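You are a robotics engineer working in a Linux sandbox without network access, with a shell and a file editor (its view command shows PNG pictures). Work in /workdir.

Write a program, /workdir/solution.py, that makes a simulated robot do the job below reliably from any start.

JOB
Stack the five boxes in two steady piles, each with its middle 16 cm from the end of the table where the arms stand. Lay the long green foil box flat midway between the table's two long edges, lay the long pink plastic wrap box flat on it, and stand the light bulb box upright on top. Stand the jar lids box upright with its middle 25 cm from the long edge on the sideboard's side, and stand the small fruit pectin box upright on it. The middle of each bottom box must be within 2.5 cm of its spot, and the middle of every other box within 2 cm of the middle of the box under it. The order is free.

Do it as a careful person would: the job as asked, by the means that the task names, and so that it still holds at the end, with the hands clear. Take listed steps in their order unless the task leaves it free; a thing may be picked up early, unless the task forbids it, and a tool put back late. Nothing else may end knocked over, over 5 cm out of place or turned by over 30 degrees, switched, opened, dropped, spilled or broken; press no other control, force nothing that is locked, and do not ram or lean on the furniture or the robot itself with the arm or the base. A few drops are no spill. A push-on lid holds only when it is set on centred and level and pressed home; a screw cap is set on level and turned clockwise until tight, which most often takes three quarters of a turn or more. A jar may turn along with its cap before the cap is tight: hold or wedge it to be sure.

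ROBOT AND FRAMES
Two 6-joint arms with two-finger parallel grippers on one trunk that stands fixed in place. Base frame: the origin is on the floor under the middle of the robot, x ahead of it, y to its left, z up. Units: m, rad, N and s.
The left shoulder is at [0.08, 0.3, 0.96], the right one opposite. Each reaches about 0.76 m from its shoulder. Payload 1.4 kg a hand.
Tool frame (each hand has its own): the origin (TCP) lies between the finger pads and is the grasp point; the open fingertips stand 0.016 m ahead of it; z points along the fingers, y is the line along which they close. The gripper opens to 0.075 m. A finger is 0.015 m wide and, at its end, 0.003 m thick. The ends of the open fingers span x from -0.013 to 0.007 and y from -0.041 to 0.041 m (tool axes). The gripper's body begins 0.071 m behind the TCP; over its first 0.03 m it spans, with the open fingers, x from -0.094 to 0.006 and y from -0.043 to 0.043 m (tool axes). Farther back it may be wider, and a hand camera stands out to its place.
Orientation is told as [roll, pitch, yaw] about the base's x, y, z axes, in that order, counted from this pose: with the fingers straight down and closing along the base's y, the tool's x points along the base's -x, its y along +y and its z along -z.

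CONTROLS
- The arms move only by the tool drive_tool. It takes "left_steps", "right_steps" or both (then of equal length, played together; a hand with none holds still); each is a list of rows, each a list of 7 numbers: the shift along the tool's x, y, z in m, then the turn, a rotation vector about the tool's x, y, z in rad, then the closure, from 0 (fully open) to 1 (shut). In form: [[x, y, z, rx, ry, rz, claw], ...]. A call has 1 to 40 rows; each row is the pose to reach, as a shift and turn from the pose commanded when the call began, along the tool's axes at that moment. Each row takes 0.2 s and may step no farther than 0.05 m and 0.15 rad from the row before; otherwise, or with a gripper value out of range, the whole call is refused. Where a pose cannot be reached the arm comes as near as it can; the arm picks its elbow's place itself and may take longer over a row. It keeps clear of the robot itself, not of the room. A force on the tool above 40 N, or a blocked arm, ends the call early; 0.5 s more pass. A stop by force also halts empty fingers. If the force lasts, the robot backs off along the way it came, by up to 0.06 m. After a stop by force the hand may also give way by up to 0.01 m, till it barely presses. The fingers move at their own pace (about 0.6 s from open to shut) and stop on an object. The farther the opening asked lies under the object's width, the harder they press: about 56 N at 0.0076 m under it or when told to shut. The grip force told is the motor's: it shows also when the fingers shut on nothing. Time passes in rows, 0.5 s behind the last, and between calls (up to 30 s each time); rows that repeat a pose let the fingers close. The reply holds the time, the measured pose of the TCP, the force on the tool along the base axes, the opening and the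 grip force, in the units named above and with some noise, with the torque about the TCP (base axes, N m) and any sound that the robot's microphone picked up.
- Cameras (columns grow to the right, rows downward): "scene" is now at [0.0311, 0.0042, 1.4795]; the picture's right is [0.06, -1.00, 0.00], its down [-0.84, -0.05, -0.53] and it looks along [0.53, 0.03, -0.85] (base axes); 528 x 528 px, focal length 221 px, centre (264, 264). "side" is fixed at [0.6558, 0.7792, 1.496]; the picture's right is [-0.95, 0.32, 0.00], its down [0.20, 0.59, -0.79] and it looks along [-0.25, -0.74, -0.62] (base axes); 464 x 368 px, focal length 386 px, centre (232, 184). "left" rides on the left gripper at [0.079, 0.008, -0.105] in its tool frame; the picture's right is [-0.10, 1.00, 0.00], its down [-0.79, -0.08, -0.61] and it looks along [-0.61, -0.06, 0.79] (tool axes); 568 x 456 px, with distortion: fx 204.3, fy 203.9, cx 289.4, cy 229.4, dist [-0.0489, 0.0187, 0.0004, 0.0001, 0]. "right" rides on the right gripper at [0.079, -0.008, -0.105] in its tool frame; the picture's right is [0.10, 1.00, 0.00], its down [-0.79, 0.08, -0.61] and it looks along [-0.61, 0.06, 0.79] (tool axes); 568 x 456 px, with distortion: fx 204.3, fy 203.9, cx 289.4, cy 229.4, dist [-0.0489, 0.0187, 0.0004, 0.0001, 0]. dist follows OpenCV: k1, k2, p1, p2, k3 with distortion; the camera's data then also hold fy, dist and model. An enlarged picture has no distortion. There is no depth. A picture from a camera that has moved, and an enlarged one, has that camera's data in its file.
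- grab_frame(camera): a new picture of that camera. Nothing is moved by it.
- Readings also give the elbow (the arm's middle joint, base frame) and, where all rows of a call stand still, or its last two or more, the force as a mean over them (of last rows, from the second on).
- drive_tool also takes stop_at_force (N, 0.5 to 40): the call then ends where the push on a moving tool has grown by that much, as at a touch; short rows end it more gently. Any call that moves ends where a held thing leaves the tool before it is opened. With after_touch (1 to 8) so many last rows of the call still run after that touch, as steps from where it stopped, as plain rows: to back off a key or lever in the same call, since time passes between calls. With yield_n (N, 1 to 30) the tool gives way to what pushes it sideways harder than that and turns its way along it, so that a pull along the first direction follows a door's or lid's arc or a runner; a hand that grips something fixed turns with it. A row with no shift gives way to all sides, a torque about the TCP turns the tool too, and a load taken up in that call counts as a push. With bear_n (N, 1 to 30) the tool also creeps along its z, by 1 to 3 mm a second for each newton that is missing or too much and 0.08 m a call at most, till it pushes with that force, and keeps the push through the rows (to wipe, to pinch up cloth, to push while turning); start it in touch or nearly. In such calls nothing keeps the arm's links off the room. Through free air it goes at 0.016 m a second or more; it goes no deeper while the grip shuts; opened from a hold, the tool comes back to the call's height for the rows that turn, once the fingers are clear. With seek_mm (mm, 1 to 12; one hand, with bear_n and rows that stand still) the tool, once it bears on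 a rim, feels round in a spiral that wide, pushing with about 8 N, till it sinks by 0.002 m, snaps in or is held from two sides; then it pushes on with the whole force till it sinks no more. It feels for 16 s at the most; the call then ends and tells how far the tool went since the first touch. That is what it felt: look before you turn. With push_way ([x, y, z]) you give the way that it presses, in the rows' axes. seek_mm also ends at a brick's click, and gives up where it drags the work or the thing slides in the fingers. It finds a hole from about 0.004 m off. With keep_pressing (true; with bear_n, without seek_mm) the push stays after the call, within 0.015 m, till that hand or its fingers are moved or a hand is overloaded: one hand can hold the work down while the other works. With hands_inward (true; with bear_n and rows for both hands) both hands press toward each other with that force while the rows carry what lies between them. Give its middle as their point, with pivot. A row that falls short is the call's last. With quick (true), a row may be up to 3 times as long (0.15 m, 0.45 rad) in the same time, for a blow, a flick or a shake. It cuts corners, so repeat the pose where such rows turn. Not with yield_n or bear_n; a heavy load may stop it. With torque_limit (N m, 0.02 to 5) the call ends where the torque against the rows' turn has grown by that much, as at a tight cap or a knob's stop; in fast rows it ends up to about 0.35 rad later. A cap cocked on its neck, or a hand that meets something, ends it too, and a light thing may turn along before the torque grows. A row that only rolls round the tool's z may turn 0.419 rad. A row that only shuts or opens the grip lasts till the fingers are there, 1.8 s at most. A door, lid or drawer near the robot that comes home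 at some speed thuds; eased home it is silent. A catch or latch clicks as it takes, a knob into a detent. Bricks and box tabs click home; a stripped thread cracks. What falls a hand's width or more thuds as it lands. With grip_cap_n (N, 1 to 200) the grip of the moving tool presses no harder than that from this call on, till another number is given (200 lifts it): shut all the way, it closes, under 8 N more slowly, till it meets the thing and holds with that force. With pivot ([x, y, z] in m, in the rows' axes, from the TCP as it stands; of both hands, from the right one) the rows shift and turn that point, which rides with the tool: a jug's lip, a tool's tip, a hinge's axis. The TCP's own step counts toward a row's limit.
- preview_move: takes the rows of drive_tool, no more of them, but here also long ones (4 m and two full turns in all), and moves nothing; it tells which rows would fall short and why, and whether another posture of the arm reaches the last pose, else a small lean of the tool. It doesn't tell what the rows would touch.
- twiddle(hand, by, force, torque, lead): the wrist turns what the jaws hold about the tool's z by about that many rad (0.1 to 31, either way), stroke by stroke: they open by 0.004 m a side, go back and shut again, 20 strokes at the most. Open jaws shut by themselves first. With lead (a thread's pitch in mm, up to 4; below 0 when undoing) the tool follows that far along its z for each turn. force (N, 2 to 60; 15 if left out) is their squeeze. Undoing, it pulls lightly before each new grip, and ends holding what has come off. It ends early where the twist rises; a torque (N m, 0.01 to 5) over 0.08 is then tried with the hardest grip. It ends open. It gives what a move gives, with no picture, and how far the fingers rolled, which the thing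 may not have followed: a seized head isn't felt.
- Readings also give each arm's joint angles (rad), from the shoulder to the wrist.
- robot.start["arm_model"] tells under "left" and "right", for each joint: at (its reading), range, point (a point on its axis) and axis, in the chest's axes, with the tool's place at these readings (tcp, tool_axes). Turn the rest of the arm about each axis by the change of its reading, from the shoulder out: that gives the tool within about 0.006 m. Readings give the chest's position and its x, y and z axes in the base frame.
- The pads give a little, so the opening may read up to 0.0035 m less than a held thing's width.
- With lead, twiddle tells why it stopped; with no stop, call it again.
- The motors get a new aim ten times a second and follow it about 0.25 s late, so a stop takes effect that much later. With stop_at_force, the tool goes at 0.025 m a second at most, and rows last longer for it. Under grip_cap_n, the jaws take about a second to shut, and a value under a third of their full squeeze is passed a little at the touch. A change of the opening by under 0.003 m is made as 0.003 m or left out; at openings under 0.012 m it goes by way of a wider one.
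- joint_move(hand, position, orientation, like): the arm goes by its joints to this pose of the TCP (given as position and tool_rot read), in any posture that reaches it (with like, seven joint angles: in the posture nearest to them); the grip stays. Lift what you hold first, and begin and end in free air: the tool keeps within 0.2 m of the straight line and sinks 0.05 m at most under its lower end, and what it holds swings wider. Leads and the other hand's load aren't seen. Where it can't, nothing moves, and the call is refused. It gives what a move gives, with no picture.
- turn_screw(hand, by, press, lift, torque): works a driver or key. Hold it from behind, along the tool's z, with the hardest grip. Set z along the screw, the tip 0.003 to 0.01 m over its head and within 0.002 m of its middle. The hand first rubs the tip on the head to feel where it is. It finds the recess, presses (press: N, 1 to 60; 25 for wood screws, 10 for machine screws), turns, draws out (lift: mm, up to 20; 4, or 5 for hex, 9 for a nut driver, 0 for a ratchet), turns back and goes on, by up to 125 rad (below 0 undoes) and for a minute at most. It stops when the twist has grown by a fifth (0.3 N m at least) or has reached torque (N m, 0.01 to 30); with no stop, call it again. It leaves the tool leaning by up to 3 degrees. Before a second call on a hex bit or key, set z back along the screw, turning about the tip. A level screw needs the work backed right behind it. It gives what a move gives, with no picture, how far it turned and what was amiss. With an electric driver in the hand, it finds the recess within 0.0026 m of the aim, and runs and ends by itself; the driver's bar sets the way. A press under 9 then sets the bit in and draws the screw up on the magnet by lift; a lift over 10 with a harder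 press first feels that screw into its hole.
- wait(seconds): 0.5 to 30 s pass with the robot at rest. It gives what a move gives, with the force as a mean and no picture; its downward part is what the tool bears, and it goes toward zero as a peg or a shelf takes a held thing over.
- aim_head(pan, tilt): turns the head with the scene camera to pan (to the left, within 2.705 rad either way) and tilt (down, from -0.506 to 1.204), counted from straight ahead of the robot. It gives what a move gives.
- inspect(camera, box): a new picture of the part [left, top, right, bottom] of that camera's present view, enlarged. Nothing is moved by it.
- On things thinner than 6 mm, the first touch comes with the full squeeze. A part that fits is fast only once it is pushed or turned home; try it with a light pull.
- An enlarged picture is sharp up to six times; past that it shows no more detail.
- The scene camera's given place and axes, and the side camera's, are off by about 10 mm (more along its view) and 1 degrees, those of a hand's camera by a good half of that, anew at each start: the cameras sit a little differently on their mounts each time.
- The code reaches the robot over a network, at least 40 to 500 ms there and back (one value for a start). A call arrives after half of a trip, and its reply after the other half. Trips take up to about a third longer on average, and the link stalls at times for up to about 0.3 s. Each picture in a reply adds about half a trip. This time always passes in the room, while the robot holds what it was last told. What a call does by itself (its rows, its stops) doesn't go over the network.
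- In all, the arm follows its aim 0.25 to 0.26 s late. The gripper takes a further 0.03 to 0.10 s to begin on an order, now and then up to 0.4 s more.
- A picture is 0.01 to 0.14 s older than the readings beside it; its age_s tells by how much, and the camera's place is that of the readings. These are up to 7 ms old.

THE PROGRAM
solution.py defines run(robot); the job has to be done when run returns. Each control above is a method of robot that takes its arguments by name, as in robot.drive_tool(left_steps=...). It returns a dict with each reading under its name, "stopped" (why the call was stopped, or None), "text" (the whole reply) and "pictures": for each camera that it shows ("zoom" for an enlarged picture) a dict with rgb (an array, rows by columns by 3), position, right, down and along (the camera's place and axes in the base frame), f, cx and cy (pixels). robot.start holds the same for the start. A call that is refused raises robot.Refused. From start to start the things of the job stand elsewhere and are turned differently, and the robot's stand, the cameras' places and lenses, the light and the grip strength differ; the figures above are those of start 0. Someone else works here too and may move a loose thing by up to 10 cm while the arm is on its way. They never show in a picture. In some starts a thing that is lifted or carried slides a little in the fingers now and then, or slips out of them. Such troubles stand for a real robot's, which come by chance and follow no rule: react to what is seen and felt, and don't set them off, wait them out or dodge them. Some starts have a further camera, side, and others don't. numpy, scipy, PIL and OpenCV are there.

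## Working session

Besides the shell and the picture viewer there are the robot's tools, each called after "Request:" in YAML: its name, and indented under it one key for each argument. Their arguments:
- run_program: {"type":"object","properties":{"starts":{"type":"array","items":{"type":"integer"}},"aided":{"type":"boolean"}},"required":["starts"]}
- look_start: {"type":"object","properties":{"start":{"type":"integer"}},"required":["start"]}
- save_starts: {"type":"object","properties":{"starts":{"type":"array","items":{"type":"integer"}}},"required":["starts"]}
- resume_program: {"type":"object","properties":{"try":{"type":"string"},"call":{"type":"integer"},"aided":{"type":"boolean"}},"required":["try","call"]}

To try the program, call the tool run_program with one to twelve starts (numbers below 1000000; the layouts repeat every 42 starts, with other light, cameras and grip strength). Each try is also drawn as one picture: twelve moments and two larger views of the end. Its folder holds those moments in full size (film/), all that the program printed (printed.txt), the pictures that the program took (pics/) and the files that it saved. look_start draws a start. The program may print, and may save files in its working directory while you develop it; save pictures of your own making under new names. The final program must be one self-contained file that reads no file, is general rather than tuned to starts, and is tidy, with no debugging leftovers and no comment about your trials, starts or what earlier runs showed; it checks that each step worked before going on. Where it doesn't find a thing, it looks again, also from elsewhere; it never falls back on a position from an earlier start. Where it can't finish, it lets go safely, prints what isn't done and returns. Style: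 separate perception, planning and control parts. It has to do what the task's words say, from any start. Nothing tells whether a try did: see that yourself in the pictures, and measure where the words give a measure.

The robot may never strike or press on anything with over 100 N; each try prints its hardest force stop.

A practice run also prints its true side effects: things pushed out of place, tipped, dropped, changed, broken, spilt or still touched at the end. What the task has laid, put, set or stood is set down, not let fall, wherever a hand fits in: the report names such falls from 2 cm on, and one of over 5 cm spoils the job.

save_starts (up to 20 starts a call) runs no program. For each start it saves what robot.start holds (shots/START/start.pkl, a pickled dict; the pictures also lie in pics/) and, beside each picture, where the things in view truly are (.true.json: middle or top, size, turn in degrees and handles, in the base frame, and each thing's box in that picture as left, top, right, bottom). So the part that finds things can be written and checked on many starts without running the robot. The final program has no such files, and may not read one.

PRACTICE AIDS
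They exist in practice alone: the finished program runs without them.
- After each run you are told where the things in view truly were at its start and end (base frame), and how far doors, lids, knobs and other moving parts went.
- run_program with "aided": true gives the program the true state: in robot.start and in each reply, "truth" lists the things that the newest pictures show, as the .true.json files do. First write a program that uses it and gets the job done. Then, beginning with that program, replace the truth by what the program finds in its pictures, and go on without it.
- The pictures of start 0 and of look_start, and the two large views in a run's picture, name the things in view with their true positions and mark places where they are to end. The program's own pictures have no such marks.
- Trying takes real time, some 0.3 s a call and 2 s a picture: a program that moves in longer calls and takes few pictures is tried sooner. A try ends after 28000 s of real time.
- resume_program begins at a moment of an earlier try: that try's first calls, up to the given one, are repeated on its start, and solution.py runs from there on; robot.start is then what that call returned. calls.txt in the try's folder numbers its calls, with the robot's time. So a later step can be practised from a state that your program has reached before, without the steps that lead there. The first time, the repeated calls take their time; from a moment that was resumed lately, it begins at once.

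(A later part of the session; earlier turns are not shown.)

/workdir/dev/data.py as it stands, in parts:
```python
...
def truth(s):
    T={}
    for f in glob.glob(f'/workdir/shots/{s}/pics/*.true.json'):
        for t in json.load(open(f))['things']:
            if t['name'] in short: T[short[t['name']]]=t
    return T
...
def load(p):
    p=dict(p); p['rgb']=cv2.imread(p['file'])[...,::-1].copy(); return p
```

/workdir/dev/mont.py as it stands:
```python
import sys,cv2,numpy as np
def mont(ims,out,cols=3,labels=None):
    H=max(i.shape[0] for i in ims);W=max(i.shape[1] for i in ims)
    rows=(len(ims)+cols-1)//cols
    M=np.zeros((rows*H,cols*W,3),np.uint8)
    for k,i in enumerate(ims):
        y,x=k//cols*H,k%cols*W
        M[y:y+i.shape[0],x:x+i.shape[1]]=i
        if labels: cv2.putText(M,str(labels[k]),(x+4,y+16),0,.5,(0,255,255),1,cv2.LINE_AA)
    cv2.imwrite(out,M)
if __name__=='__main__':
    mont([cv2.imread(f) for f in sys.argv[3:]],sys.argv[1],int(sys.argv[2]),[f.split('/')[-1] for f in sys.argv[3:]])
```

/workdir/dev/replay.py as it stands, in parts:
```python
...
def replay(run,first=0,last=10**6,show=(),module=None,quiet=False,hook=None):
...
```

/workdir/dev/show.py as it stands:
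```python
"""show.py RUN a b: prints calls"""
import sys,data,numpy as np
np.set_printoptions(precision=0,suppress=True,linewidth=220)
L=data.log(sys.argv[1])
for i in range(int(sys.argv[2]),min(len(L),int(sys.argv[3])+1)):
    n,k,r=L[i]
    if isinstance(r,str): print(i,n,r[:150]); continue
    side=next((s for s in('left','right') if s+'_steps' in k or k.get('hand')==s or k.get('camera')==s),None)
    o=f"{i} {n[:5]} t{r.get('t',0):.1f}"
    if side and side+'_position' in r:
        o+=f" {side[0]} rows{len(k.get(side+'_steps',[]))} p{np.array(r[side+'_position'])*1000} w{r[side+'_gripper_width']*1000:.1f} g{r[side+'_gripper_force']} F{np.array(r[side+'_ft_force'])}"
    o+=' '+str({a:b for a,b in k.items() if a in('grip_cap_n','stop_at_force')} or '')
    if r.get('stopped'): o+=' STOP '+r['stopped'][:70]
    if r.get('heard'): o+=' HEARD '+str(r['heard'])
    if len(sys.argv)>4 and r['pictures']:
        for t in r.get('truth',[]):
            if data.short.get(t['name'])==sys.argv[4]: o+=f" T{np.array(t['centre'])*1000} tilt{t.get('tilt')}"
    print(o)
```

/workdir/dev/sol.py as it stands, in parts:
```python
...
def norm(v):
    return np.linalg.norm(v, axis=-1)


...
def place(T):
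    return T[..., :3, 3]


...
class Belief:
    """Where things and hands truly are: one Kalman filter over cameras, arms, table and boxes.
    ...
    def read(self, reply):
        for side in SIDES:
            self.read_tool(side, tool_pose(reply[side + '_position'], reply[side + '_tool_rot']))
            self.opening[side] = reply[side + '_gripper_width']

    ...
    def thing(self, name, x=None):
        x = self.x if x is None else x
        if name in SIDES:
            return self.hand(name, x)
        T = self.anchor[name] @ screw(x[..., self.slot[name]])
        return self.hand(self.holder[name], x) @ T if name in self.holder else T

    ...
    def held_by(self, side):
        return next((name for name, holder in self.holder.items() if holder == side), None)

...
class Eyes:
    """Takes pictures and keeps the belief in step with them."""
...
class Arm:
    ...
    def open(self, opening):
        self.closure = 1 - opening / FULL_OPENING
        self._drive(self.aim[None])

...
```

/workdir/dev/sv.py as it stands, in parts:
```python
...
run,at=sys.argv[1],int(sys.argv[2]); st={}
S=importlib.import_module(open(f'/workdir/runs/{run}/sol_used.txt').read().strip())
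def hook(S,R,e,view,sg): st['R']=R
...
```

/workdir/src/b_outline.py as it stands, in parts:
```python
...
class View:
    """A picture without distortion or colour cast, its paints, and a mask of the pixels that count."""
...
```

Request:
run_program:
  starts: [19,55,63,40,67,68,69,70,71,72,73,74]
  aided: true

```text
start 19: the program ran to its end; ended at 498 s after 287 calls; force stops 0; side effects: none; picture: runs/023_start19/film.png
truly, at the start (base frame, m): box of aluminum foil middle [0.434, -0.073, 0.786], turned 90.0 degrees; box of plastic wrap middle [0.511, 0.106, 0.785], turned 90.0 degrees; box of light bulbs middle [0.489, 0.488, 0.817], turned 90.0 degrees; box of jar lids middle [0.451, -0.286, 0.805], turned 90.0 degrees; box of fruit pectin middle [0.349, -0.3, 0.81], turned 180.0 degrees; woven placemat middle [0.768, -0.2, 0.762], its own corners [[0.983, -0.357, 0.763], [0.985, -0.056, 0.763], [0.564, -0.047, 0.764], [0.56, -0.349, 0.763]], 100% lying open; woven placemat middle [0.769, 0.4, 0.762], its own corners [[0.984, 0.242, 0.762], [0.987, 0.542, 0.762], [0.564, 0.551, 0.762], [0.561, 0.251, 0.764]], 100% lying open
truly, at the end (base frame, m): box of aluminum foil middle [0.459, 0.1, 0.785], turned 90.0 degrees; box of plastic wrap middle [0.457, 0.1, 0.835], turned 90.0 degrees; box of light bulbs middle [0.454, 0.098, 0.917], turned 0.0 degrees; box of jar lids middle [0.462, -0.131, 0.805], turned 0.0 degrees; box of fruit pectin middle [0.46, -0.131, 0.9], turned -180.0 degrees
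[dev] cloth {'foil': 'left'} 22.24
[dev] cloth {'foil': 'left'} 0.0
[dev] cloth {'wrap': 'left'} 0.0
Planning anew: the bulbs box has been moved.
Both piles stand.
[dev] real 654s cpu 73s sim 497s calls 287 pics 138

start 55: the program ran to its end; ended at 589 s after 348 calls; force stops 0; side effects: none; picture: runs/023_start55/film.png
truly, at the start (base frame, m): box of aluminum foil middle [0.527, 0.049, 0.785], turned 90.0 degrees; box of plastic wrap middle [0.57, 0.119, 0.785], turned 90.0 degrees; box of light bulbs middle [0.447, 0.399, 0.817], turned 90.0 degrees; box of jar lids middle [0.515, -0.258, 0.805], turned 90.0 degrees; box of fruit pectin middle [0.349, -0.167, 0.81], turned 180.0 degrees; woven placemat middle [0.769, -0.25, 0.762], its own corners [[0.984, -0.408, 0.763], [0.987, -0.107, 0.763], [0.564, -0.099, 0.762], [0.561, -0.399, 0.763]], 100% lying open; woven placemat middle [0.769, 0.35, 0.762], its own corners [[0.984, 0.192, 0.762], [0.987, 0.492, 0.762], [0.564, 0.501, 0.762], [0.561, 0.201, 0.764]], 100% lying open
truly, at the end (base frame, m): box of aluminum foil middle [0.46, 0.049, 0.785], turned 90.0 degrees; box of plastic wrap middle [0.463, 0.049, 0.835], turned 90.0 degrees; box of light bulbs middle [0.462, 0.049, 0.917], turned 0.0 degrees; box of jar lids middle [0.464, -0.182, 0.805], turned 0.0 degrees; box of fruit pectin middle [0.463, -0.183, 0.9], turned -179.0 degrees
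[dev] cloth {'wrap': 'left'} 0.0
Planning anew: the pectin box has slid too far in the fingers.
Planning anew: the bulbs box has slid too far in the fingers.
Planning anew: the bulbs box slipped out of the fingers.
Both piles stand.
[dev] real 735s cpu 98s sim 589s calls 348 pics 166

start 63: the program ran to its end; ended at 681 s after 335 calls; force stops 0; side effects: none; picture: runs/023_start63/film.png
truly, at the start (base frame, m): box of aluminum foil middle [0.642, -0.116, 0.788], turned 91.0 degrees; box of plastic wrap middle [0.582, 0.16, 0.785], turned 90.0 degrees; box of light bulbs middle [0.617, 0.365, 0.817], turned 90.0 degrees; box of jar lids middle [0.58, -0.311, 0.805], turned 90.0 degrees; box of fruit pectin middle [0.493, -0.242, 0.81], turned 180.0 degrees
truly, at the end (base frame, m): box of aluminum foil middle [0.559, 0.099, 0.785], turned 90.0 degrees; box of plastic wrap middle [0.561, 0.099, 0.835], turned 90.0 degrees; box of light bulbs middle [0.562, 0.097, 0.917], turned 1.0 degrees; box of jar lids middle [0.557, -0.131, 0.805], turned -180.0 degrees; box of fruit pectin middle [0.559, -0.13, 0.9], turned -179.0 degrees
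[dev] cloth {'foil': 'right'} 0.0
[dev] cloth {'bulbs': 'left'} 0.0
Planning anew: the bulbs box has slid too far in the fingers.
Both piles stand.
[dev] real 768s cpu 91s sim 679s calls 335 pics 158

start 40: the program ran to its end; ended at 426 s after 244 calls; force stops 0; side effects: none; picture: runs/023_start40/film.png
truly, at the start (base frame, m): box of aluminum foil middle [0.526, -0.02, 0.785], turned 90.0 degrees; box of plastic wrap middle [0.592, 0.182, 0.785], turned 90.0 degrees; box of light bulbs middle [0.547, 0.475, 0.817], turned 90.0 degrees; box of jar lids middle [0.578, -0.198, 0.805], turned 90.0 degrees; box of fruit pectin middle [0.416, -0.303, 0.81], turned 180.0 degrees; woven placemat middle [0.819, -0.2, 0.762], its own corners [[1.034, -0.358, 0.763], [1.037, -0.057, 0.763], [0.614, -0.049, 0.762], [0.611, -0.349, 0.763]], 100% lying open
truly, at the end (base frame, m): box of aluminum foil middle [0.511, 0.099, 0.785], turned 90.0 degrees; box of plastic wrap middle [0.511, 0.1, 0.835], turned 90.0 degrees; box of light bulbs middle [0.514, 0.098, 0.917], turned 0.0 degrees; box of jar lids middle [0.511, -0.129, 0.805], turned 0.0 degrees; box of fruit pectin middle [0.512, -0.128, 0.9], turned -180.0 degrees
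[dev] cloth {'foil': 'left'} 0.32
[dev] cloth {'lids': 'right'} 0.0
[dev] cloth {'bulbs': 'left'} 0.0
Both piles stand.
[dev] real 521s cpu 59s sim 425s calls 244 pics 114

start 67: the program ran to its end; ended at 408 s after 237 calls; force stops 0; side effects: none; picture: runs/023_start67/film.png
truly, at the start (base frame, m): box of aluminum foil middle [0.545, -0.105, 0.787], turned 92.0 degrees; box of plastic wrap middle [0.69, 0.13, 0.785], turned 90.0 degrees; box of light bulbs middle [0.473, 0.387, 0.817], turned 90.0 degrees; box of jar lids middle [0.484, -0.359, 0.805], turned 90.0 degrees; box of fruit pectin middle [0.442, -0.256, 0.81], turned 180.0 degrees
truly, at the end (base frame, m): box of aluminum foil middle [0.565, 0.053, 0.785], turned 90.0 degrees; box of plastic wrap middle [0.566, 0.053, 0.835], turned 90.0 degrees; box of light bulbs middle [0.565, 0.052, 0.917], turned 0.0 degrees; box of jar lids middle [0.56, -0.179, 0.805], turned 0.0 degrees; box of fruit pectin middle [0.561, -0.179, 0.9], turned -179.0 degrees
[dev] cloth {'foil': 'right'} 0.0
Both piles stand.
[dev] real 508s cpu 64s sim 407s calls 237 pics 114

start 68: the program ran to its end; ended at 2157 s after 1298 calls; force stops 0; side effects: jar lids tipped; picture: runs/023_start68/film.png
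truly, at the start (base frame, m): box of aluminum foil middle [0.652, -0.098, 0.788], turned 94.0 degrees; box of plastic wrap middle [0.581, 0.049, 0.785], turned 90.0 degrees; box of light bulbs middle [0.609, 0.371, 0.817], turned 90.0 degrees; box of jar lids middle [0.524, -0.308, 0.805], turned 90.0 degrees; box of fruit pectin middle [0.442, -0.245, 0.81], turned 180.0 degrees
truly, at the end (base frame, m): box of aluminum foil middle [0.558, 0.05, 0.785], turned 90.0 degrees; box of plastic wrap middle [0.558, 0.05, 0.835], turned 90.0 degrees; box of light bulbs middle [0.609, 0.371, 0.817], turned 90.0 degrees; box of jar lids middle [0.555, -0.219, 0.777], turned -178.0 degrees; box of fruit pectin middle [0.468, -0.349, 0.81], turned 180.0 degrees
[dev] cloth {'foil': 'right'} 0.0
Planning anew: the pectin box does not rest in its place.
Planning anew: the pectin box has slid too far in the fingers.
Planning anew: the pectin box has slid too far in the fingers.
Not in place: lids, pectin, bulbs.
[dev] real 2552s cpu 352s sim 2155s calls 1298 pics 598

start 69: the program ran to its end; ended at 450 s after 284 calls; force stops 0; side effects: none; picture: runs/023_start69/film.png
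truly, at the start (base frame, m): box of aluminum foil middle [0.485, -0.054, 0.785], turned 90.0 degrees; box of plastic wrap middle [0.566, 0.045, 0.785], turned 90.0 degrees; box of light bulbs middle [0.514, 0.334, 0.817], turned 90.0 degrees; box of jar lids middle [0.573, -0.336, 0.805], turned 90.0 degrees; box of fruit pectin middle [0.396, -0.307, 0.81], turned 180.0 degrees; woven placemat middle [0.819, 0.35, 0.762], its own corners [[1.034, 0.192, 0.762], [1.037, 0.492, 0.762], [0.614, 0.501, 0.762], [0.611, 0.201, 0.764]], 100% lying open; woven placemat middle [0.819, -0.25, 0.762], its own corners [[1.034, -0.408, 0.763], [1.037, -0.107, 0.763], [0.614, -0.099, 0.762], [0.611, -0.399, 0.763]], 100% lying open
truly, at the end (base frame, m): box of aluminum foil middle [0.509, 0.05, 0.785], turned 90.0 degrees; box of plastic wrap middle [0.509, 0.05, 0.835], turned 90.0 degrees; box of light bulbs middle [0.507, 0.052, 0.917], turned 1.0 degrees; box of jar lids middle [0.511, -0.18, 0.805], turned -180.0 degrees; box of fruit pectin middle [0.512, -0.178, 0.9], turned -179.0 degrees
[dev] cloth {'foil': 'left'} 0.0
[dev] cloth {'wrap': 'left'} 0.0
[dev] cloth {'lids': 'right'} 0.0
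Planning anew: the bulbs box has been moved.
Both piles stand.
[dev] real 585s cpu 73s sim 449s calls 284 pics 135

start 70: the program ran to its end; ended at 393 s after 222 calls; force stops 0; side effects: none; picture: runs/023_start70/film.png
truly, at the start (base frame, m): box of aluminum foil middle [0.475, 0.011, 0.785], turned 90.0 degrees; box of plastic wrap middle [0.46, 0.184, 0.785], turned 90.0 degrees; box of light bulbs middle [0.389, 0.325, 0.817], turned 90.0 degrees; box of jar lids middle [0.504, -0.282, 0.805], turned 90.0 degrees; box of fruit pectin middle [0.371, -0.234, 0.81], turned 180.0 degrees; woven placemat middle [0.769, -0.2, 0.762], its own corners [[0.984, -0.358, 0.763], [0.987, -0.057, 0.763], [0.564, -0.049, 0.762], [0.561, -0.349, 0.763]], 100% lying open
truly, at the end (base frame, m): box of aluminum foil middle [0.46, 0.099, 0.785], turned 90.0 degrees; box of plastic wrap middle [0.458, 0.099, 0.835], turned 90.0 degrees; box of light bulbs middle [0.457, 0.099, 0.917], turned 180.0 degrees; box of jar lids middle [0.459, -0.132, 0.805], turned 0.0 degrees; box of fruit pectin middle [0.459, -0.132, 0.9], turned -179.0 degrees
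[dev] cloth {'foil': 'left'} 0.0
Both piles stand.
[dev] real 476s cpu 58s sim 392s calls 222 pics 106

start 71: the program ran to its end; ended at 483 s after 284 calls; force stops 0; side effects: none; picture: runs/023_start71/film.png
truly, at the start (base frame, m): box of aluminum foil middle [0.654, -0.098, 0.788], turned 94.0 degrees; dining table top [1.25, 0.05, 0.76], turned 90.0 degrees; box of plastic wrap middle [0.554, 0.112, 0.785], turned 90.0 degrees; box of light bulbs middle [0.505, 0.415, 0.817], turned 90.0 degrees; box of jar lids middle [0.579, -0.376, 0.805], turned 90.0 degrees; box of fruit pectin middle [0.439, -0.295, 0.81], turned -180.0 degrees
truly, at the end (base frame, m): box of aluminum foil middle [0.558, 0.048, 0.785], turned 90.0 degrees; dining table top [1.25, 0.05, 0.76], turned 90.0 degrees; box of plastic wrap middle [0.559, 0.048, 0.835], turned 90.0 degrees; box of light bulbs middle [0.559, 0.048, 0.917], turned 0.0 degrees; box of jar lids middle [0.558, -0.179, 0.805], turned -180.0 degrees; box of fruit pectin middle [0.56, -0.177, 0.9], turned -179.0 degrees
Planning anew: the wrap box has been moved.
[dev] cloth {'foil': 'right'} 0.0
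[dev] cloth {'wrap': 'left'} 0.0
Both piles stand.
[dev] real 602s cpu 72s sim 483s calls 284 pics 130

start 72: the program ran to its end; ended at 595 s after 348 calls; force stops 0; side effects: none; picture: runs/023_start72/film.png
truly, at the start (base frame, m): box of aluminum foil middle [0.514, 0.004, 0.786], turned 91.0 degrees; dining table top [1.25, 0.15, 0.76], turned 90.0 degrees; box of plastic wrap middle [0.652, 0.178, 0.785], turned 90.0 degrees; box of light bulbs middle [0.603, 0.494, 0.817], turned 90.0 degrees; box of jar lids middle [0.606, -0.275, 0.805], turned 90.0 degrees; box of fruit pectin middle [0.463, -0.087, 0.81], turned 180.0 degrees
truly, at the end (base frame, m): box of aluminum foil middle [0.559, 0.15, 0.785], turned 90.0 degrees; box of plastic wrap middle [0.56, 0.151, 0.835], turned 90.0 degrees; box of light bulbs middle [0.56, 0.149, 0.917], turned 0.0 degrees; box of jar lids middle [0.562, -0.081, 0.805], turned 0.0 degrees; box of fruit pectin middle [0.561, -0.081, 0.9], turned -180.0 degrees
Planning anew: the wrap box has been moved.
[dev] cloth {'foil': 'left'} 0.0
[dev] cloth {'bulbs': 'left'} 0.0
Both piles stand.
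[dev] real 738s cpu 86s sim 594s calls 348 pics 164

start 73: the program ran to its end; ended at 436 s after 272 calls; force stops 0; side effects: none; picture: runs/023_start73/film.png
truly, at the start (base frame, m): box of aluminum foil middle [0.474, -0.033, 0.787], turned 89.0 degrees; box of plastic wrap middle [0.522, 0.139, 0.785], turned 90.0 degrees; box of light bulbs middle [0.433, 0.403, 0.817], turned 90.0 degrees; box of jar lids middle [0.566, -0.258, 0.805], turned 90.0 degrees; box of fruit pectin middle [0.438, -0.169, 0.81], turned 180.0 degrees
truly, at the end (base frame, m): box of aluminum foil middle [0.511, 0.149, 0.785], turned 90.0 degrees; box of plastic wrap middle [0.512, 0.149, 0.835], turned 90.0 degrees; box of light bulbs middle [0.51, 0.148, 0.917], turned 0.0 degrees; box of jar lids middle [0.509, -0.077, 0.805], turned 1.0 degrees; box of fruit pectin middle [0.507, -0.077, 0.9], turned -179.0 degrees
[dev] cloth {'foil': 'left'} 0.16
[dev] cloth {'lids': 'right'} 0.0
Both piles stand.
[dev] real 559s cpu 75s sim 435s calls 272 pics 128

start 74: the program ran to its end; ended at 471 s after 299 calls; force stops 0; side effects: none; picture: runs/023_start74/film.png
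truly, at the start (base frame, m): box of aluminum foil middle [0.526, 0.073, 0.785], turned 90.0 degrees; dining table top [1.2, 0.15, 0.76], turned 90.0 degrees; box of plastic wrap middle [0.56, 0.2, 0.785], turned 90.0 degrees; box of light bulbs middle [0.553, 0.472, 0.817], turned 90.0 degrees; box of jar lids middle [0.418, -0.259, 0.805], turned 90.0 degrees; box of fruit pectin middle [0.388, -0.049, 0.81], turned -180.0 degrees
truly, at the end (base frame, m): box of aluminum foil middle [0.509, 0.15, 0.785], turned 90.0 degrees; box of plastic wrap middle [0.509, 0.151, 0.835], turned 90.0 degrees; box of light bulbs middle [0.511, 0.149, 0.917], turned 0.0 degrees; box of jar lids middle [0.512, -0.077, 0.805], turned 0.0 degrees; box of fruit pectin middle [0.51, -0.08, 0.9], turned -180.0 degrees
[dev] cloth {'bulbs': 'left'} 0.0
Both piles stand.
[dev] real 590s cpu 79s sim 470s calls 299 pics 138
```

```bash
cd /workdir/dev; export OMP_NUM_THREADS=1 OPENBLAS_NUM_THREADS=1; timeout 560 python3 replay.py 023_start68 150 330 > /tmp/a.txt 2>&1; cut -c1-150 /tmp/a.txt | head -90
```

```text
Traceback (most recent call last):
  File "/workdir/dev/replay.py", line 81, in <module>
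    replay(a[0],*map(int,a[1:]),show=show,module=module)
    ~~~~~~^^^^^^^^^^^^^^^^^^^^^^^^^^^^^^^^^^^^^^^^^^^^^^
  File "/workdir/dev/replay.py", line 34, in replay
    S=importlib.import_module(module or open(f).read().strip()); R=Replay(run,last); ims=[]; labels=[]; saved=[]
                                                                   ~~~~~~^^^^^^^^^^
  File "/workdir/dev/replay.py", line 10, in __init__
    s.L=data.log(run); s.i=0; s.last=last; s.start=s.fill(s.L[0][2]); s.truth={}; s.div=False
        ~~~~~~~~^^^^^
  File "/workdir/dev/data.py", line 25, in log
    p['file']=files[k]; assert c in files[k],(c,files[k]); k+=1
                               ^^^^^^^^^^^^^
AssertionError: ('right', '/workdir/runs/023_start68/pics/1004_zoom.png')
```

```bash
cd /workdir/dev; sed -n 10,30p data.py; sed -i "s/sorted(glob.glob(\(.*pics.*png'\)))/sorted(glob.glob(\1),key=lambda f:int(f.split('\/')[-1].split('_')[0]))/" data.py; grep -n "pics" data.py; ls ../runs/023_start68/pics | head -12
```

```text
import cv2,os
def log(run):
    out=[]
    with open(f'/workdir/runs/{run}/log.pkl','rb') as f:
        while True:
            try: out.append(pickle.load(f))
            except EOFError: break
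    files=sorted(glob.glob(f'/workdir/runs/{run}/pics/*.png'))
    files=[f for f in files if not os.path.basename(f).startswith('000')]
    k=0
    for name,kw,r in out:
        if not isinstance(r,dict): continue
        for c,p in r['pictures'].items():
            if name=='start': p['file']=f'/workdir/runs/{run}/pics/000_{c}.png'
            else:
                p['file']=files[k]; assert c in files[k],(c,files[k]); k+=1
            p['camera']=kw.get('camera',c)
    return out
def load(p):
    p=dict(p); p['rgb']=cv2.imread(p['file'])[...,::-1].copy(); return p
6:    for f in glob.glob(f'/workdir/shots/{s}/pics/*.true.json'):
17:    files=sorted(glob.glob(f'/workdir/runs/{run}/pics/*.png'),key=lambda f:int(f.split('/')[-1].split('_')[0]))
23:            if name=='start': p['file']=f'/workdir/runs/{run}/pics/000_{c}.png'
000_left.json
000_left.png
000_right.json
000_right.png
000_scene.json
000_scene.png
000_side.json
000_side.png
010_scene.json
010_scene.png
011_zoom.json
011_zoom.png
```

```bash
cd /workdir/dev; export OMP_NUM_THREADS=1 OPENBLAS_NUM_THREADS=1; timeout 560 python3 replay.py 023_start68 150 330 > /tmp/a.txt 2>&1; cut -c1-150 /tmp/a.txt | head -90
```

```text
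[dev] cloth {'foil': 'right'} 0.0
151 l b157/94 w366/95
156 s t879/83 b295/97 p178/99 l219/100 w148/100
157 s f139/74 w496/100
== 157 lids right tilt 15 off 0 open 65 cost 0.8 from [ 514. -310.  805.] to [ 548. -182.  805.]
161 r p689/82 l352/100
164 r p936/73 l430/100
164 s p464/100 l379/100
166 feel miss [-2. -2. -0.] 0.1deg F [0. 1. 2.]
167 r p587/75 l482/77
172 r p668/67 l*340/100[-9. -3. -1.]t1/1
172 s p479/100 l*259/100[-9. -3. -1.]t1/1
175 r p183/100 f207/98 w321/100 l*384/89[-10.  -2.  -2.]t4/4
175 s p635/100 l*184/100[-10.  -2.  -2.]t4/4
177 r p181/100 f220/94 w317/100 l*384/89[-10.  -2.  -2.]t0/0
180 feel miss [-1.  1.  5.] 0.5deg F [8. 2. 4.] gap 0.6
184 r p152/100 f225/94 w299/98 l*381/89[-10.  -2.  -3.]t0/0
184 s p646/100 w76/100 l*184/100[-10.  -2.  -2.]t0/0
187 r p152/100 f214/95 w217/100 l487/96
192 s t878/84 b295/95 p218/100 w257/100 l210/88
193 s f139/74 w485/100
194 s p779/100 l804/99
== 194 pectin right tilt 20 off 0 open 58 cost 1.1 from [ 432. -248.  809.] to [ 545. -183.  898.]
198 r b95/91 p311/100 f235/92 w411/78 l213/92
201 r p374/100 f231/95 w372/87 l200/91
201 s p389/100 l585/99
202 feel miss [-4. -1. -3.] 0.8deg F [-5.  0.  0.]
203 r p404/79 f174/94 w241/96
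208 r f201/93 w323/98 l135/88 p*300/95[-10.  -3.  -1.]t1/0
208 s l571/99 p*231/100[-10.  -3.  -1.]t0/0
211 r f134/82 w174/95 l921/92 p*325/91[-9. -1. -2.]t1/1
211 s l566/99 p*167/95[-10.  -1.  -1.]t0/1
214 r f260/92 w436/92 l271/100 p*278/85[-11.  -1.  -1.]t0/1
214 s w175/100 l424/98 p*86/100[-11.  -1.  -1.]t0/1
216 r f242/92 w397/88 l281/100 p*265/86[-10.  -3.  -1.]t0/1
220 feel miss [-1. -2.  4.] 0.2deg F [5. 3. 4.] gap -0.4
224 r f239/92 w392/90 l235/84 p*259/79[ -9.  -2. -12.]t9/0
224 s l421/98 p*40/50[ -9.  -2. -12.]t9/0
Planning anew: the pectin box does not rest in its place.
227 r f169/90 w290/97 l187/38[-10.  36.  27.]t1/90 p*277/99[-9. -3. -3.]t10/9
227 s l568/37[-10.  36.  27.]t1/90 p*152/100[-10.  -3.  -2.]t9/9
227 find scene ['lids'] (False,) ['near'] -> {}
228 find scene ['lids'] (True,) ['near'] -> {'lids': array([ 544., -221.,  777.])}
230 feel miss [3. 2. 5.] 1.0deg F [-3. -1.  5.] gap 2.4
235 r f172/88 w337/79 l71/100 p402/97
239 s t878/83 b295/97 w257/100 l98/100 p190/100
240 s f122/82 w485/100
241 s l455/100 p728/100
== 241 pectin right tilt 0 off 0 open 58 cost 0.3 from [ 436. -246.  808.] to [ 460. -353.  810.]
245 r b61/85 f248/83 w425/72 l124/100 p255/98
248 r f217/81 w387/90 l96/100 p294/100
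248 s l254/100 p494/100
249 feel miss [ 0. -0.  0.] 0.3deg F [0. 1. 2.]
250 r f216/98 w309/98 p332/90
255 r f229/92 w326/96 p*244/100[-10.  -4.  -2.]t0/0
255 s l242/100 p*260/100[-10.  -4.  -1.]t0/0
258 r f138/86 w143/92 l384/90 p*244/100[-8. -3. -3.]t0/0
258 s l205/100 p*248/100[-8. -3. -2.]t0/0
260 r f131/73 w132/95 l383/88 p*244/100[-8. -3. -3.]t0/0
261 feel miss [1. 0. 3.] 0.2deg F [-1. -0.  3.] gap -0.6
265 r f125/80 w119/94 l387/83 p*244/100[-8. -4. -4.]t0/0
265 s l238/100 p*254/100[-8. -4. -3.]t0/0
268 r f129/75 w119/94 l270/87 p389/85
272 s t851/84 b295/94 w257/100 l111/100 p225/100
273 s f109/92 w485/100
274 s l505/100 p445/100
== 274 pectin right tilt 0 off 0 open 58 cost 0.0 from [ 459. -353.  808.] to [ 460. -353.  810.]
278 r f184/91 w250/94 l260/87 p302/100
282 r f166/96 w198/96 l256/90 p373/100
282 s l238/100 p475/100
283 feel miss [-0.  0.  2.] 0.2deg F [-0.  0.  2.]
284 r f129/79 w118/100 l265/87 p428/87
289 r f131/88 w144/88 l383/83 p*269/94[-9. -3. -2.]t1/1
289 s l207/100 p*335/100[-9. -4. -2.]t1/1
Planning anew: the pectin box has slid too far in the fingers.
291 r f131/85 w144/88 l386/82 p*267/98[-8. -4. -2.]t1/1
291 s l222/100 p*351/100[-8. -4. -2.]t1/1
293 feel miss [-1. -1.  2.] 0.4deg F [ 4. -1.  0.] gap 0.6
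299 r f134/73 w141/91 l241/90 p475/85
303 s t844/81 b295/97 w257/100 l111/100 p225/100
304 s f109/92 w485/100
305 s l505/100 p428/100
== 305 pectin right tilt 0 off 0 open 58 cost 0.0 from [ 458. -354.  808.] to [ 460. -353.  810.]
309 r f175/95 w242/93 l263/87 p301/100
313 r f160/89 w190/96 l255/89 p370/100
313 s l226/100 p475/100
314 feel miss [ 1. -1.  2.] 0.3deg F [-1.  1.  2.]
315 r f120/77 w114/93 l279/92 p423/85
320 r f130/86 w137/100 l387/91 p*241/100[-8. -3. -3.]t0/0
320 s l208/100 p*268/100[-8. -3. -2.]t0/0
```

```bash
cd /workdir/dev; export OMP_NUM_THREADS=1 OPENBLAS_NUM_THREADS=1; timeout 560 python3 replay.py 023_start68 300 225 -i 216,224 > /dev/null 2>&1; python3 show.py 023_start68 216 227 pectin | cut -c1-140
```

```text
216 grab_ t0.0  T[ 554. -181.  909.] tilt1
217 drive t396.7 r rows4 p[ 557. -176.  930.] w27.4 g14.3 F[ 6.  2. -0.] 
218 drive t398.3 r rows4 p[ 555. -180.  929.] w27.4 g14.1 F[ 1.  0. -1.] 
219 drive t399.8 r rows4 p[ 555. -176.  931.] w27.4 g14.2 F[-7. -3. -3.] 
220 drive t401.9 r rows6 p[ 555. -180.  914.] w27.4 g14.2 F[5. 3. 4.] {'stop_at_force': 18}
221 drive t403.0 r rows2 p[ 555. -180.  913.] w27.4 g13.5 F[8. 2. 7.] 
222 drive t404.1 r rows2 p[ 555. -180.  913.] w27.4 g14.0 F[5. 2. 8.] 
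223 grab_ t0.0  T[ 553. -183.  899.] tilt0
224 inspe t0.0  T[ 553. -183.  899.] tilt0
225 drive t411.9 r rows21 p[ 440. -246.  859.] w27.2 g16.0 F[ 4.  1. -1.] 
226 grab_ t0.0  T[ 437. -249.  852.] tilt9
227 inspe t0.0  T[ 437. -249.  852.] tilt9
```

View /workdir/v/m.png

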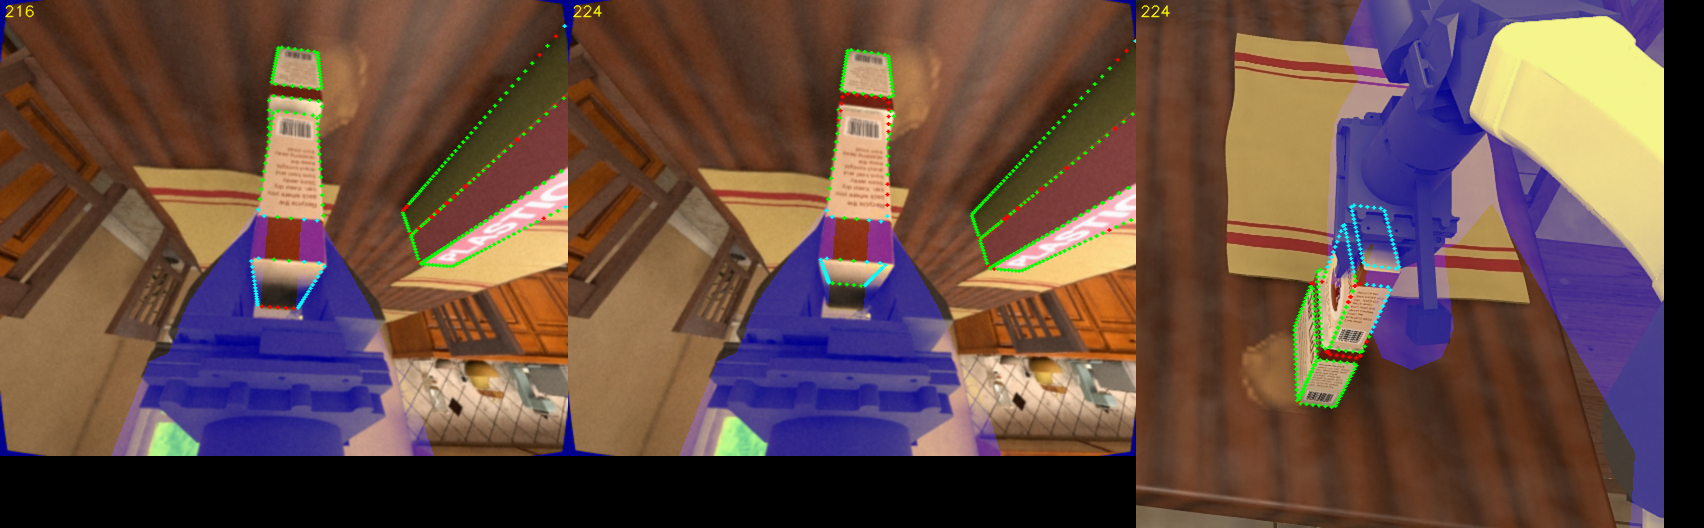

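```bash
cd /workdir/dev; export OMP_NUM_THREADS=1 OPENBLAS_NUM_THREADS=1; mkdir -p gl; cat > gl1.py <<'EOF'
"""gl1.py RUN...: saves the state at each look at a held box"""
import sys,io,os,contextlib,importlib,copy,pickle,numpy as np,replay,data
for run in sys.argv[1:]:
    if os.path.exists(f'gl/{run}.pkl'): continue
    S=importlib.import_module(open(f'/workdir/runs/{run}/sol_used.txt').read().strip())
    st={}; out=[]; old=S.Eyes.glance; oa=S.Belief.attach
    def hook(S,R,e,view,sg): st['R']=R
    def attach(b,name,side):
        t=st['R'].truth.get(name); st['off']=S.place(b.thing(name))-t['centre'] if t else None; return oa(b,name,side)
    def glance(e,side,around=()):
        R=st['R']; held=e.belief.held_by(side)
        if not held or st['off'] is None: return old(e,side,around)
        d={k:copy.deepcopy(v) for k,v in vars(e.belief).items() if k not in('arms',)}; d['P']=d['P'].astype(np.float64); i=R.i
        r=old(e,side,around)
        t=[t for j in range(i+1,i+2+bool(around)) for t in R.L[j][2].get('truth',[]) if data.short.get(t['name'])==held]
        if t: out.append(dict(run=run,i=i+1,side=side,around=around,held=held,belief=d,truth=t[0],off=st['off'],gains=e.gains,after=e.belief.thing(held)))
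        return r
    S.Eyes.glance=glance; S.Belief.attach=attach
    with contextlib.redirect_stdout(io.StringIO()): replay.replay(run,last=360,quiet=True,hook=hook)
    S.Eyes.glance=old; S.Belief.attach=oa
    pickle.dump(out,open(f'gl/{run}.pkl','wb')); print(run,len(out),flush=True)
EOF
R=$(ls ../runs | grep -E "^0(14|21|22|23)_"); A=$(echo "$R" | awk 'NR%2==0'); B=$(echo "$R" | awk 'NR%2==1'); (python3 gl1.py $A > /tmp/g1.txt 2>&1 & python3 gl1.py $B > /tmp/g2.txt 2>&1 & wait); cat /tmp/g1.txt /tmp/g2.txt | tr '\n' ' '
```

```text
Still running in the background as job /tmp/bash_jobs.1000/81ff07b082a0 (pid 8194).
```

```bash
cd /workdir/dev; cat > gl2.py <<'EOF'
"""gl2.py k n [tag] [-m module]: scores glance on the saved looks"""
import sys,glob,pickle,copy,importlib,numpy as np,data
sys.path.insert(0,'vers')
np.set_printoptions(precision=0,suppress=True,linewidth=200)
S=importlib.import_module(sys.argv[4] if len(sys.argv)>4 else 'sol')
def errors(g,T):
    t=g['truth']; d=S.place(T)-g['off']-t['centre']; tilt=np.degrees(np.arccos(np.abs(T[2,:3]).max())); tt=t['tilt'] if t['tilt']<45 else abs(90-t['tilt'])
    return d*1000,tilt,tt
def eyes_of(g,L):
    b=S.Belief(L[0][2]); vars(b).update(copy.deepcopy(g['belief']))
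    class Rob:
        k=g['i']-1
        def call(s,**kw):
            s.k+=1; r=dict(L[s.k][2]); r['pictures']={c:data.load(p) for c,p in r['pictures'].items()}; return r
        grab_frame=inspect=call
    e=S.Eyes.__new__(S.Eyes); e.robot,e.belief,e.rng,e.gains=Rob(),b,np.random.default_rng(0),g['gains']
    e.whole={'scene':S.View(data.load(L[0][2]['pictures']['scene']))}; e.find=lambda *a,**k:set()
    return e
if __name__=='__main__':
    k,n=int(sys.argv[1]),int(sys.argv[2]); res=[]
    for f in sorted(glob.glob('gl/*.pkl'))[k::n]:
        G=pickle.load(open(f,'rb')); L=data.log(G[0]['run'])
        for g in G:
            e=eyes_of(g,L); pre=errors(g,e.belief.thing(g['held'])); jump=[]; op=e.belief.put
            e.belief.put=lambda *a,**k:(jump.append(1),op(*a,**k))
            seen,gone=e.glance(g['side'],g['around']); post=errors(g,e.belief.thing(g['held']))
            res.append((g['run'],g['i'],g['held'],bool(g['around']),pre,post,bool(jump),g['held'] in seen))
    pickle.dump(res,open(f'/tmp/gl_{sys.argv[3]}_{k}.pkl','wb'))
EOF
cat > gl3.py <<'EOF'
import sys,glob,pickle,numpy as np
np.set_printoptions(precision=0,suppress=True,linewidth=200)
R=sorted([r for f in glob.glob(f'/tmp/gl_{sys.argv[1]}_*.pkl') for r in pickle.load(open(f,'rb'))],key=lambda r:r[:2])
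def bad(e): return max(np.linalg.norm(e[0]),abs(e[1]-e[2])*1.5)
print(len(R),'looks; jumps',sum(r[6] for r in R),'unseen',sum(not r[7] for r in R),'post>7',sum(bad(r[5])>7 for r in R),'pre>7',sum(bad(r[4])>7 for r in R))
for r in R:
    if bad(r[5])>float(sys.argv[2]) or r[6] and len(sys.argv)>3: print(r[0],r[1],r[2],'head'*r[3],f'pre {r[4][0]} t{r[4][1]:.0f}/{r[4][2]} post {r[5][0]} t{r[5][1]:.0f}','JUMP'*r[6],'UNSEEN'*(not r[7]))
EOF
sleep 420; cat /tmp/g1.txt /tmp/g2.txt | wc -l; cat /tmp/g1.txt /tmp/g2.txt | tail -3
```

```text
46
023_start55 33
023_start67 26
023_start69 26
```

```bash
cd /workdir/dev; export OMP_NUM_THREADS=1 OPENBLAS_NUM_THREADS=1; while [ ! -f /tmp/bash_jobs.1000/81ff07b082a0/rc ]; do sleep 5; done; ls gl | wc -l; time (python3 gl2.py 0 2 a & python3 gl2.py 1 2 a & wait); python3 gl3.py a 8 j
```

```text
48
Still running in the background as job /tmp/bash_jobs.1000/45c85a1de561 (pid 8564).
```

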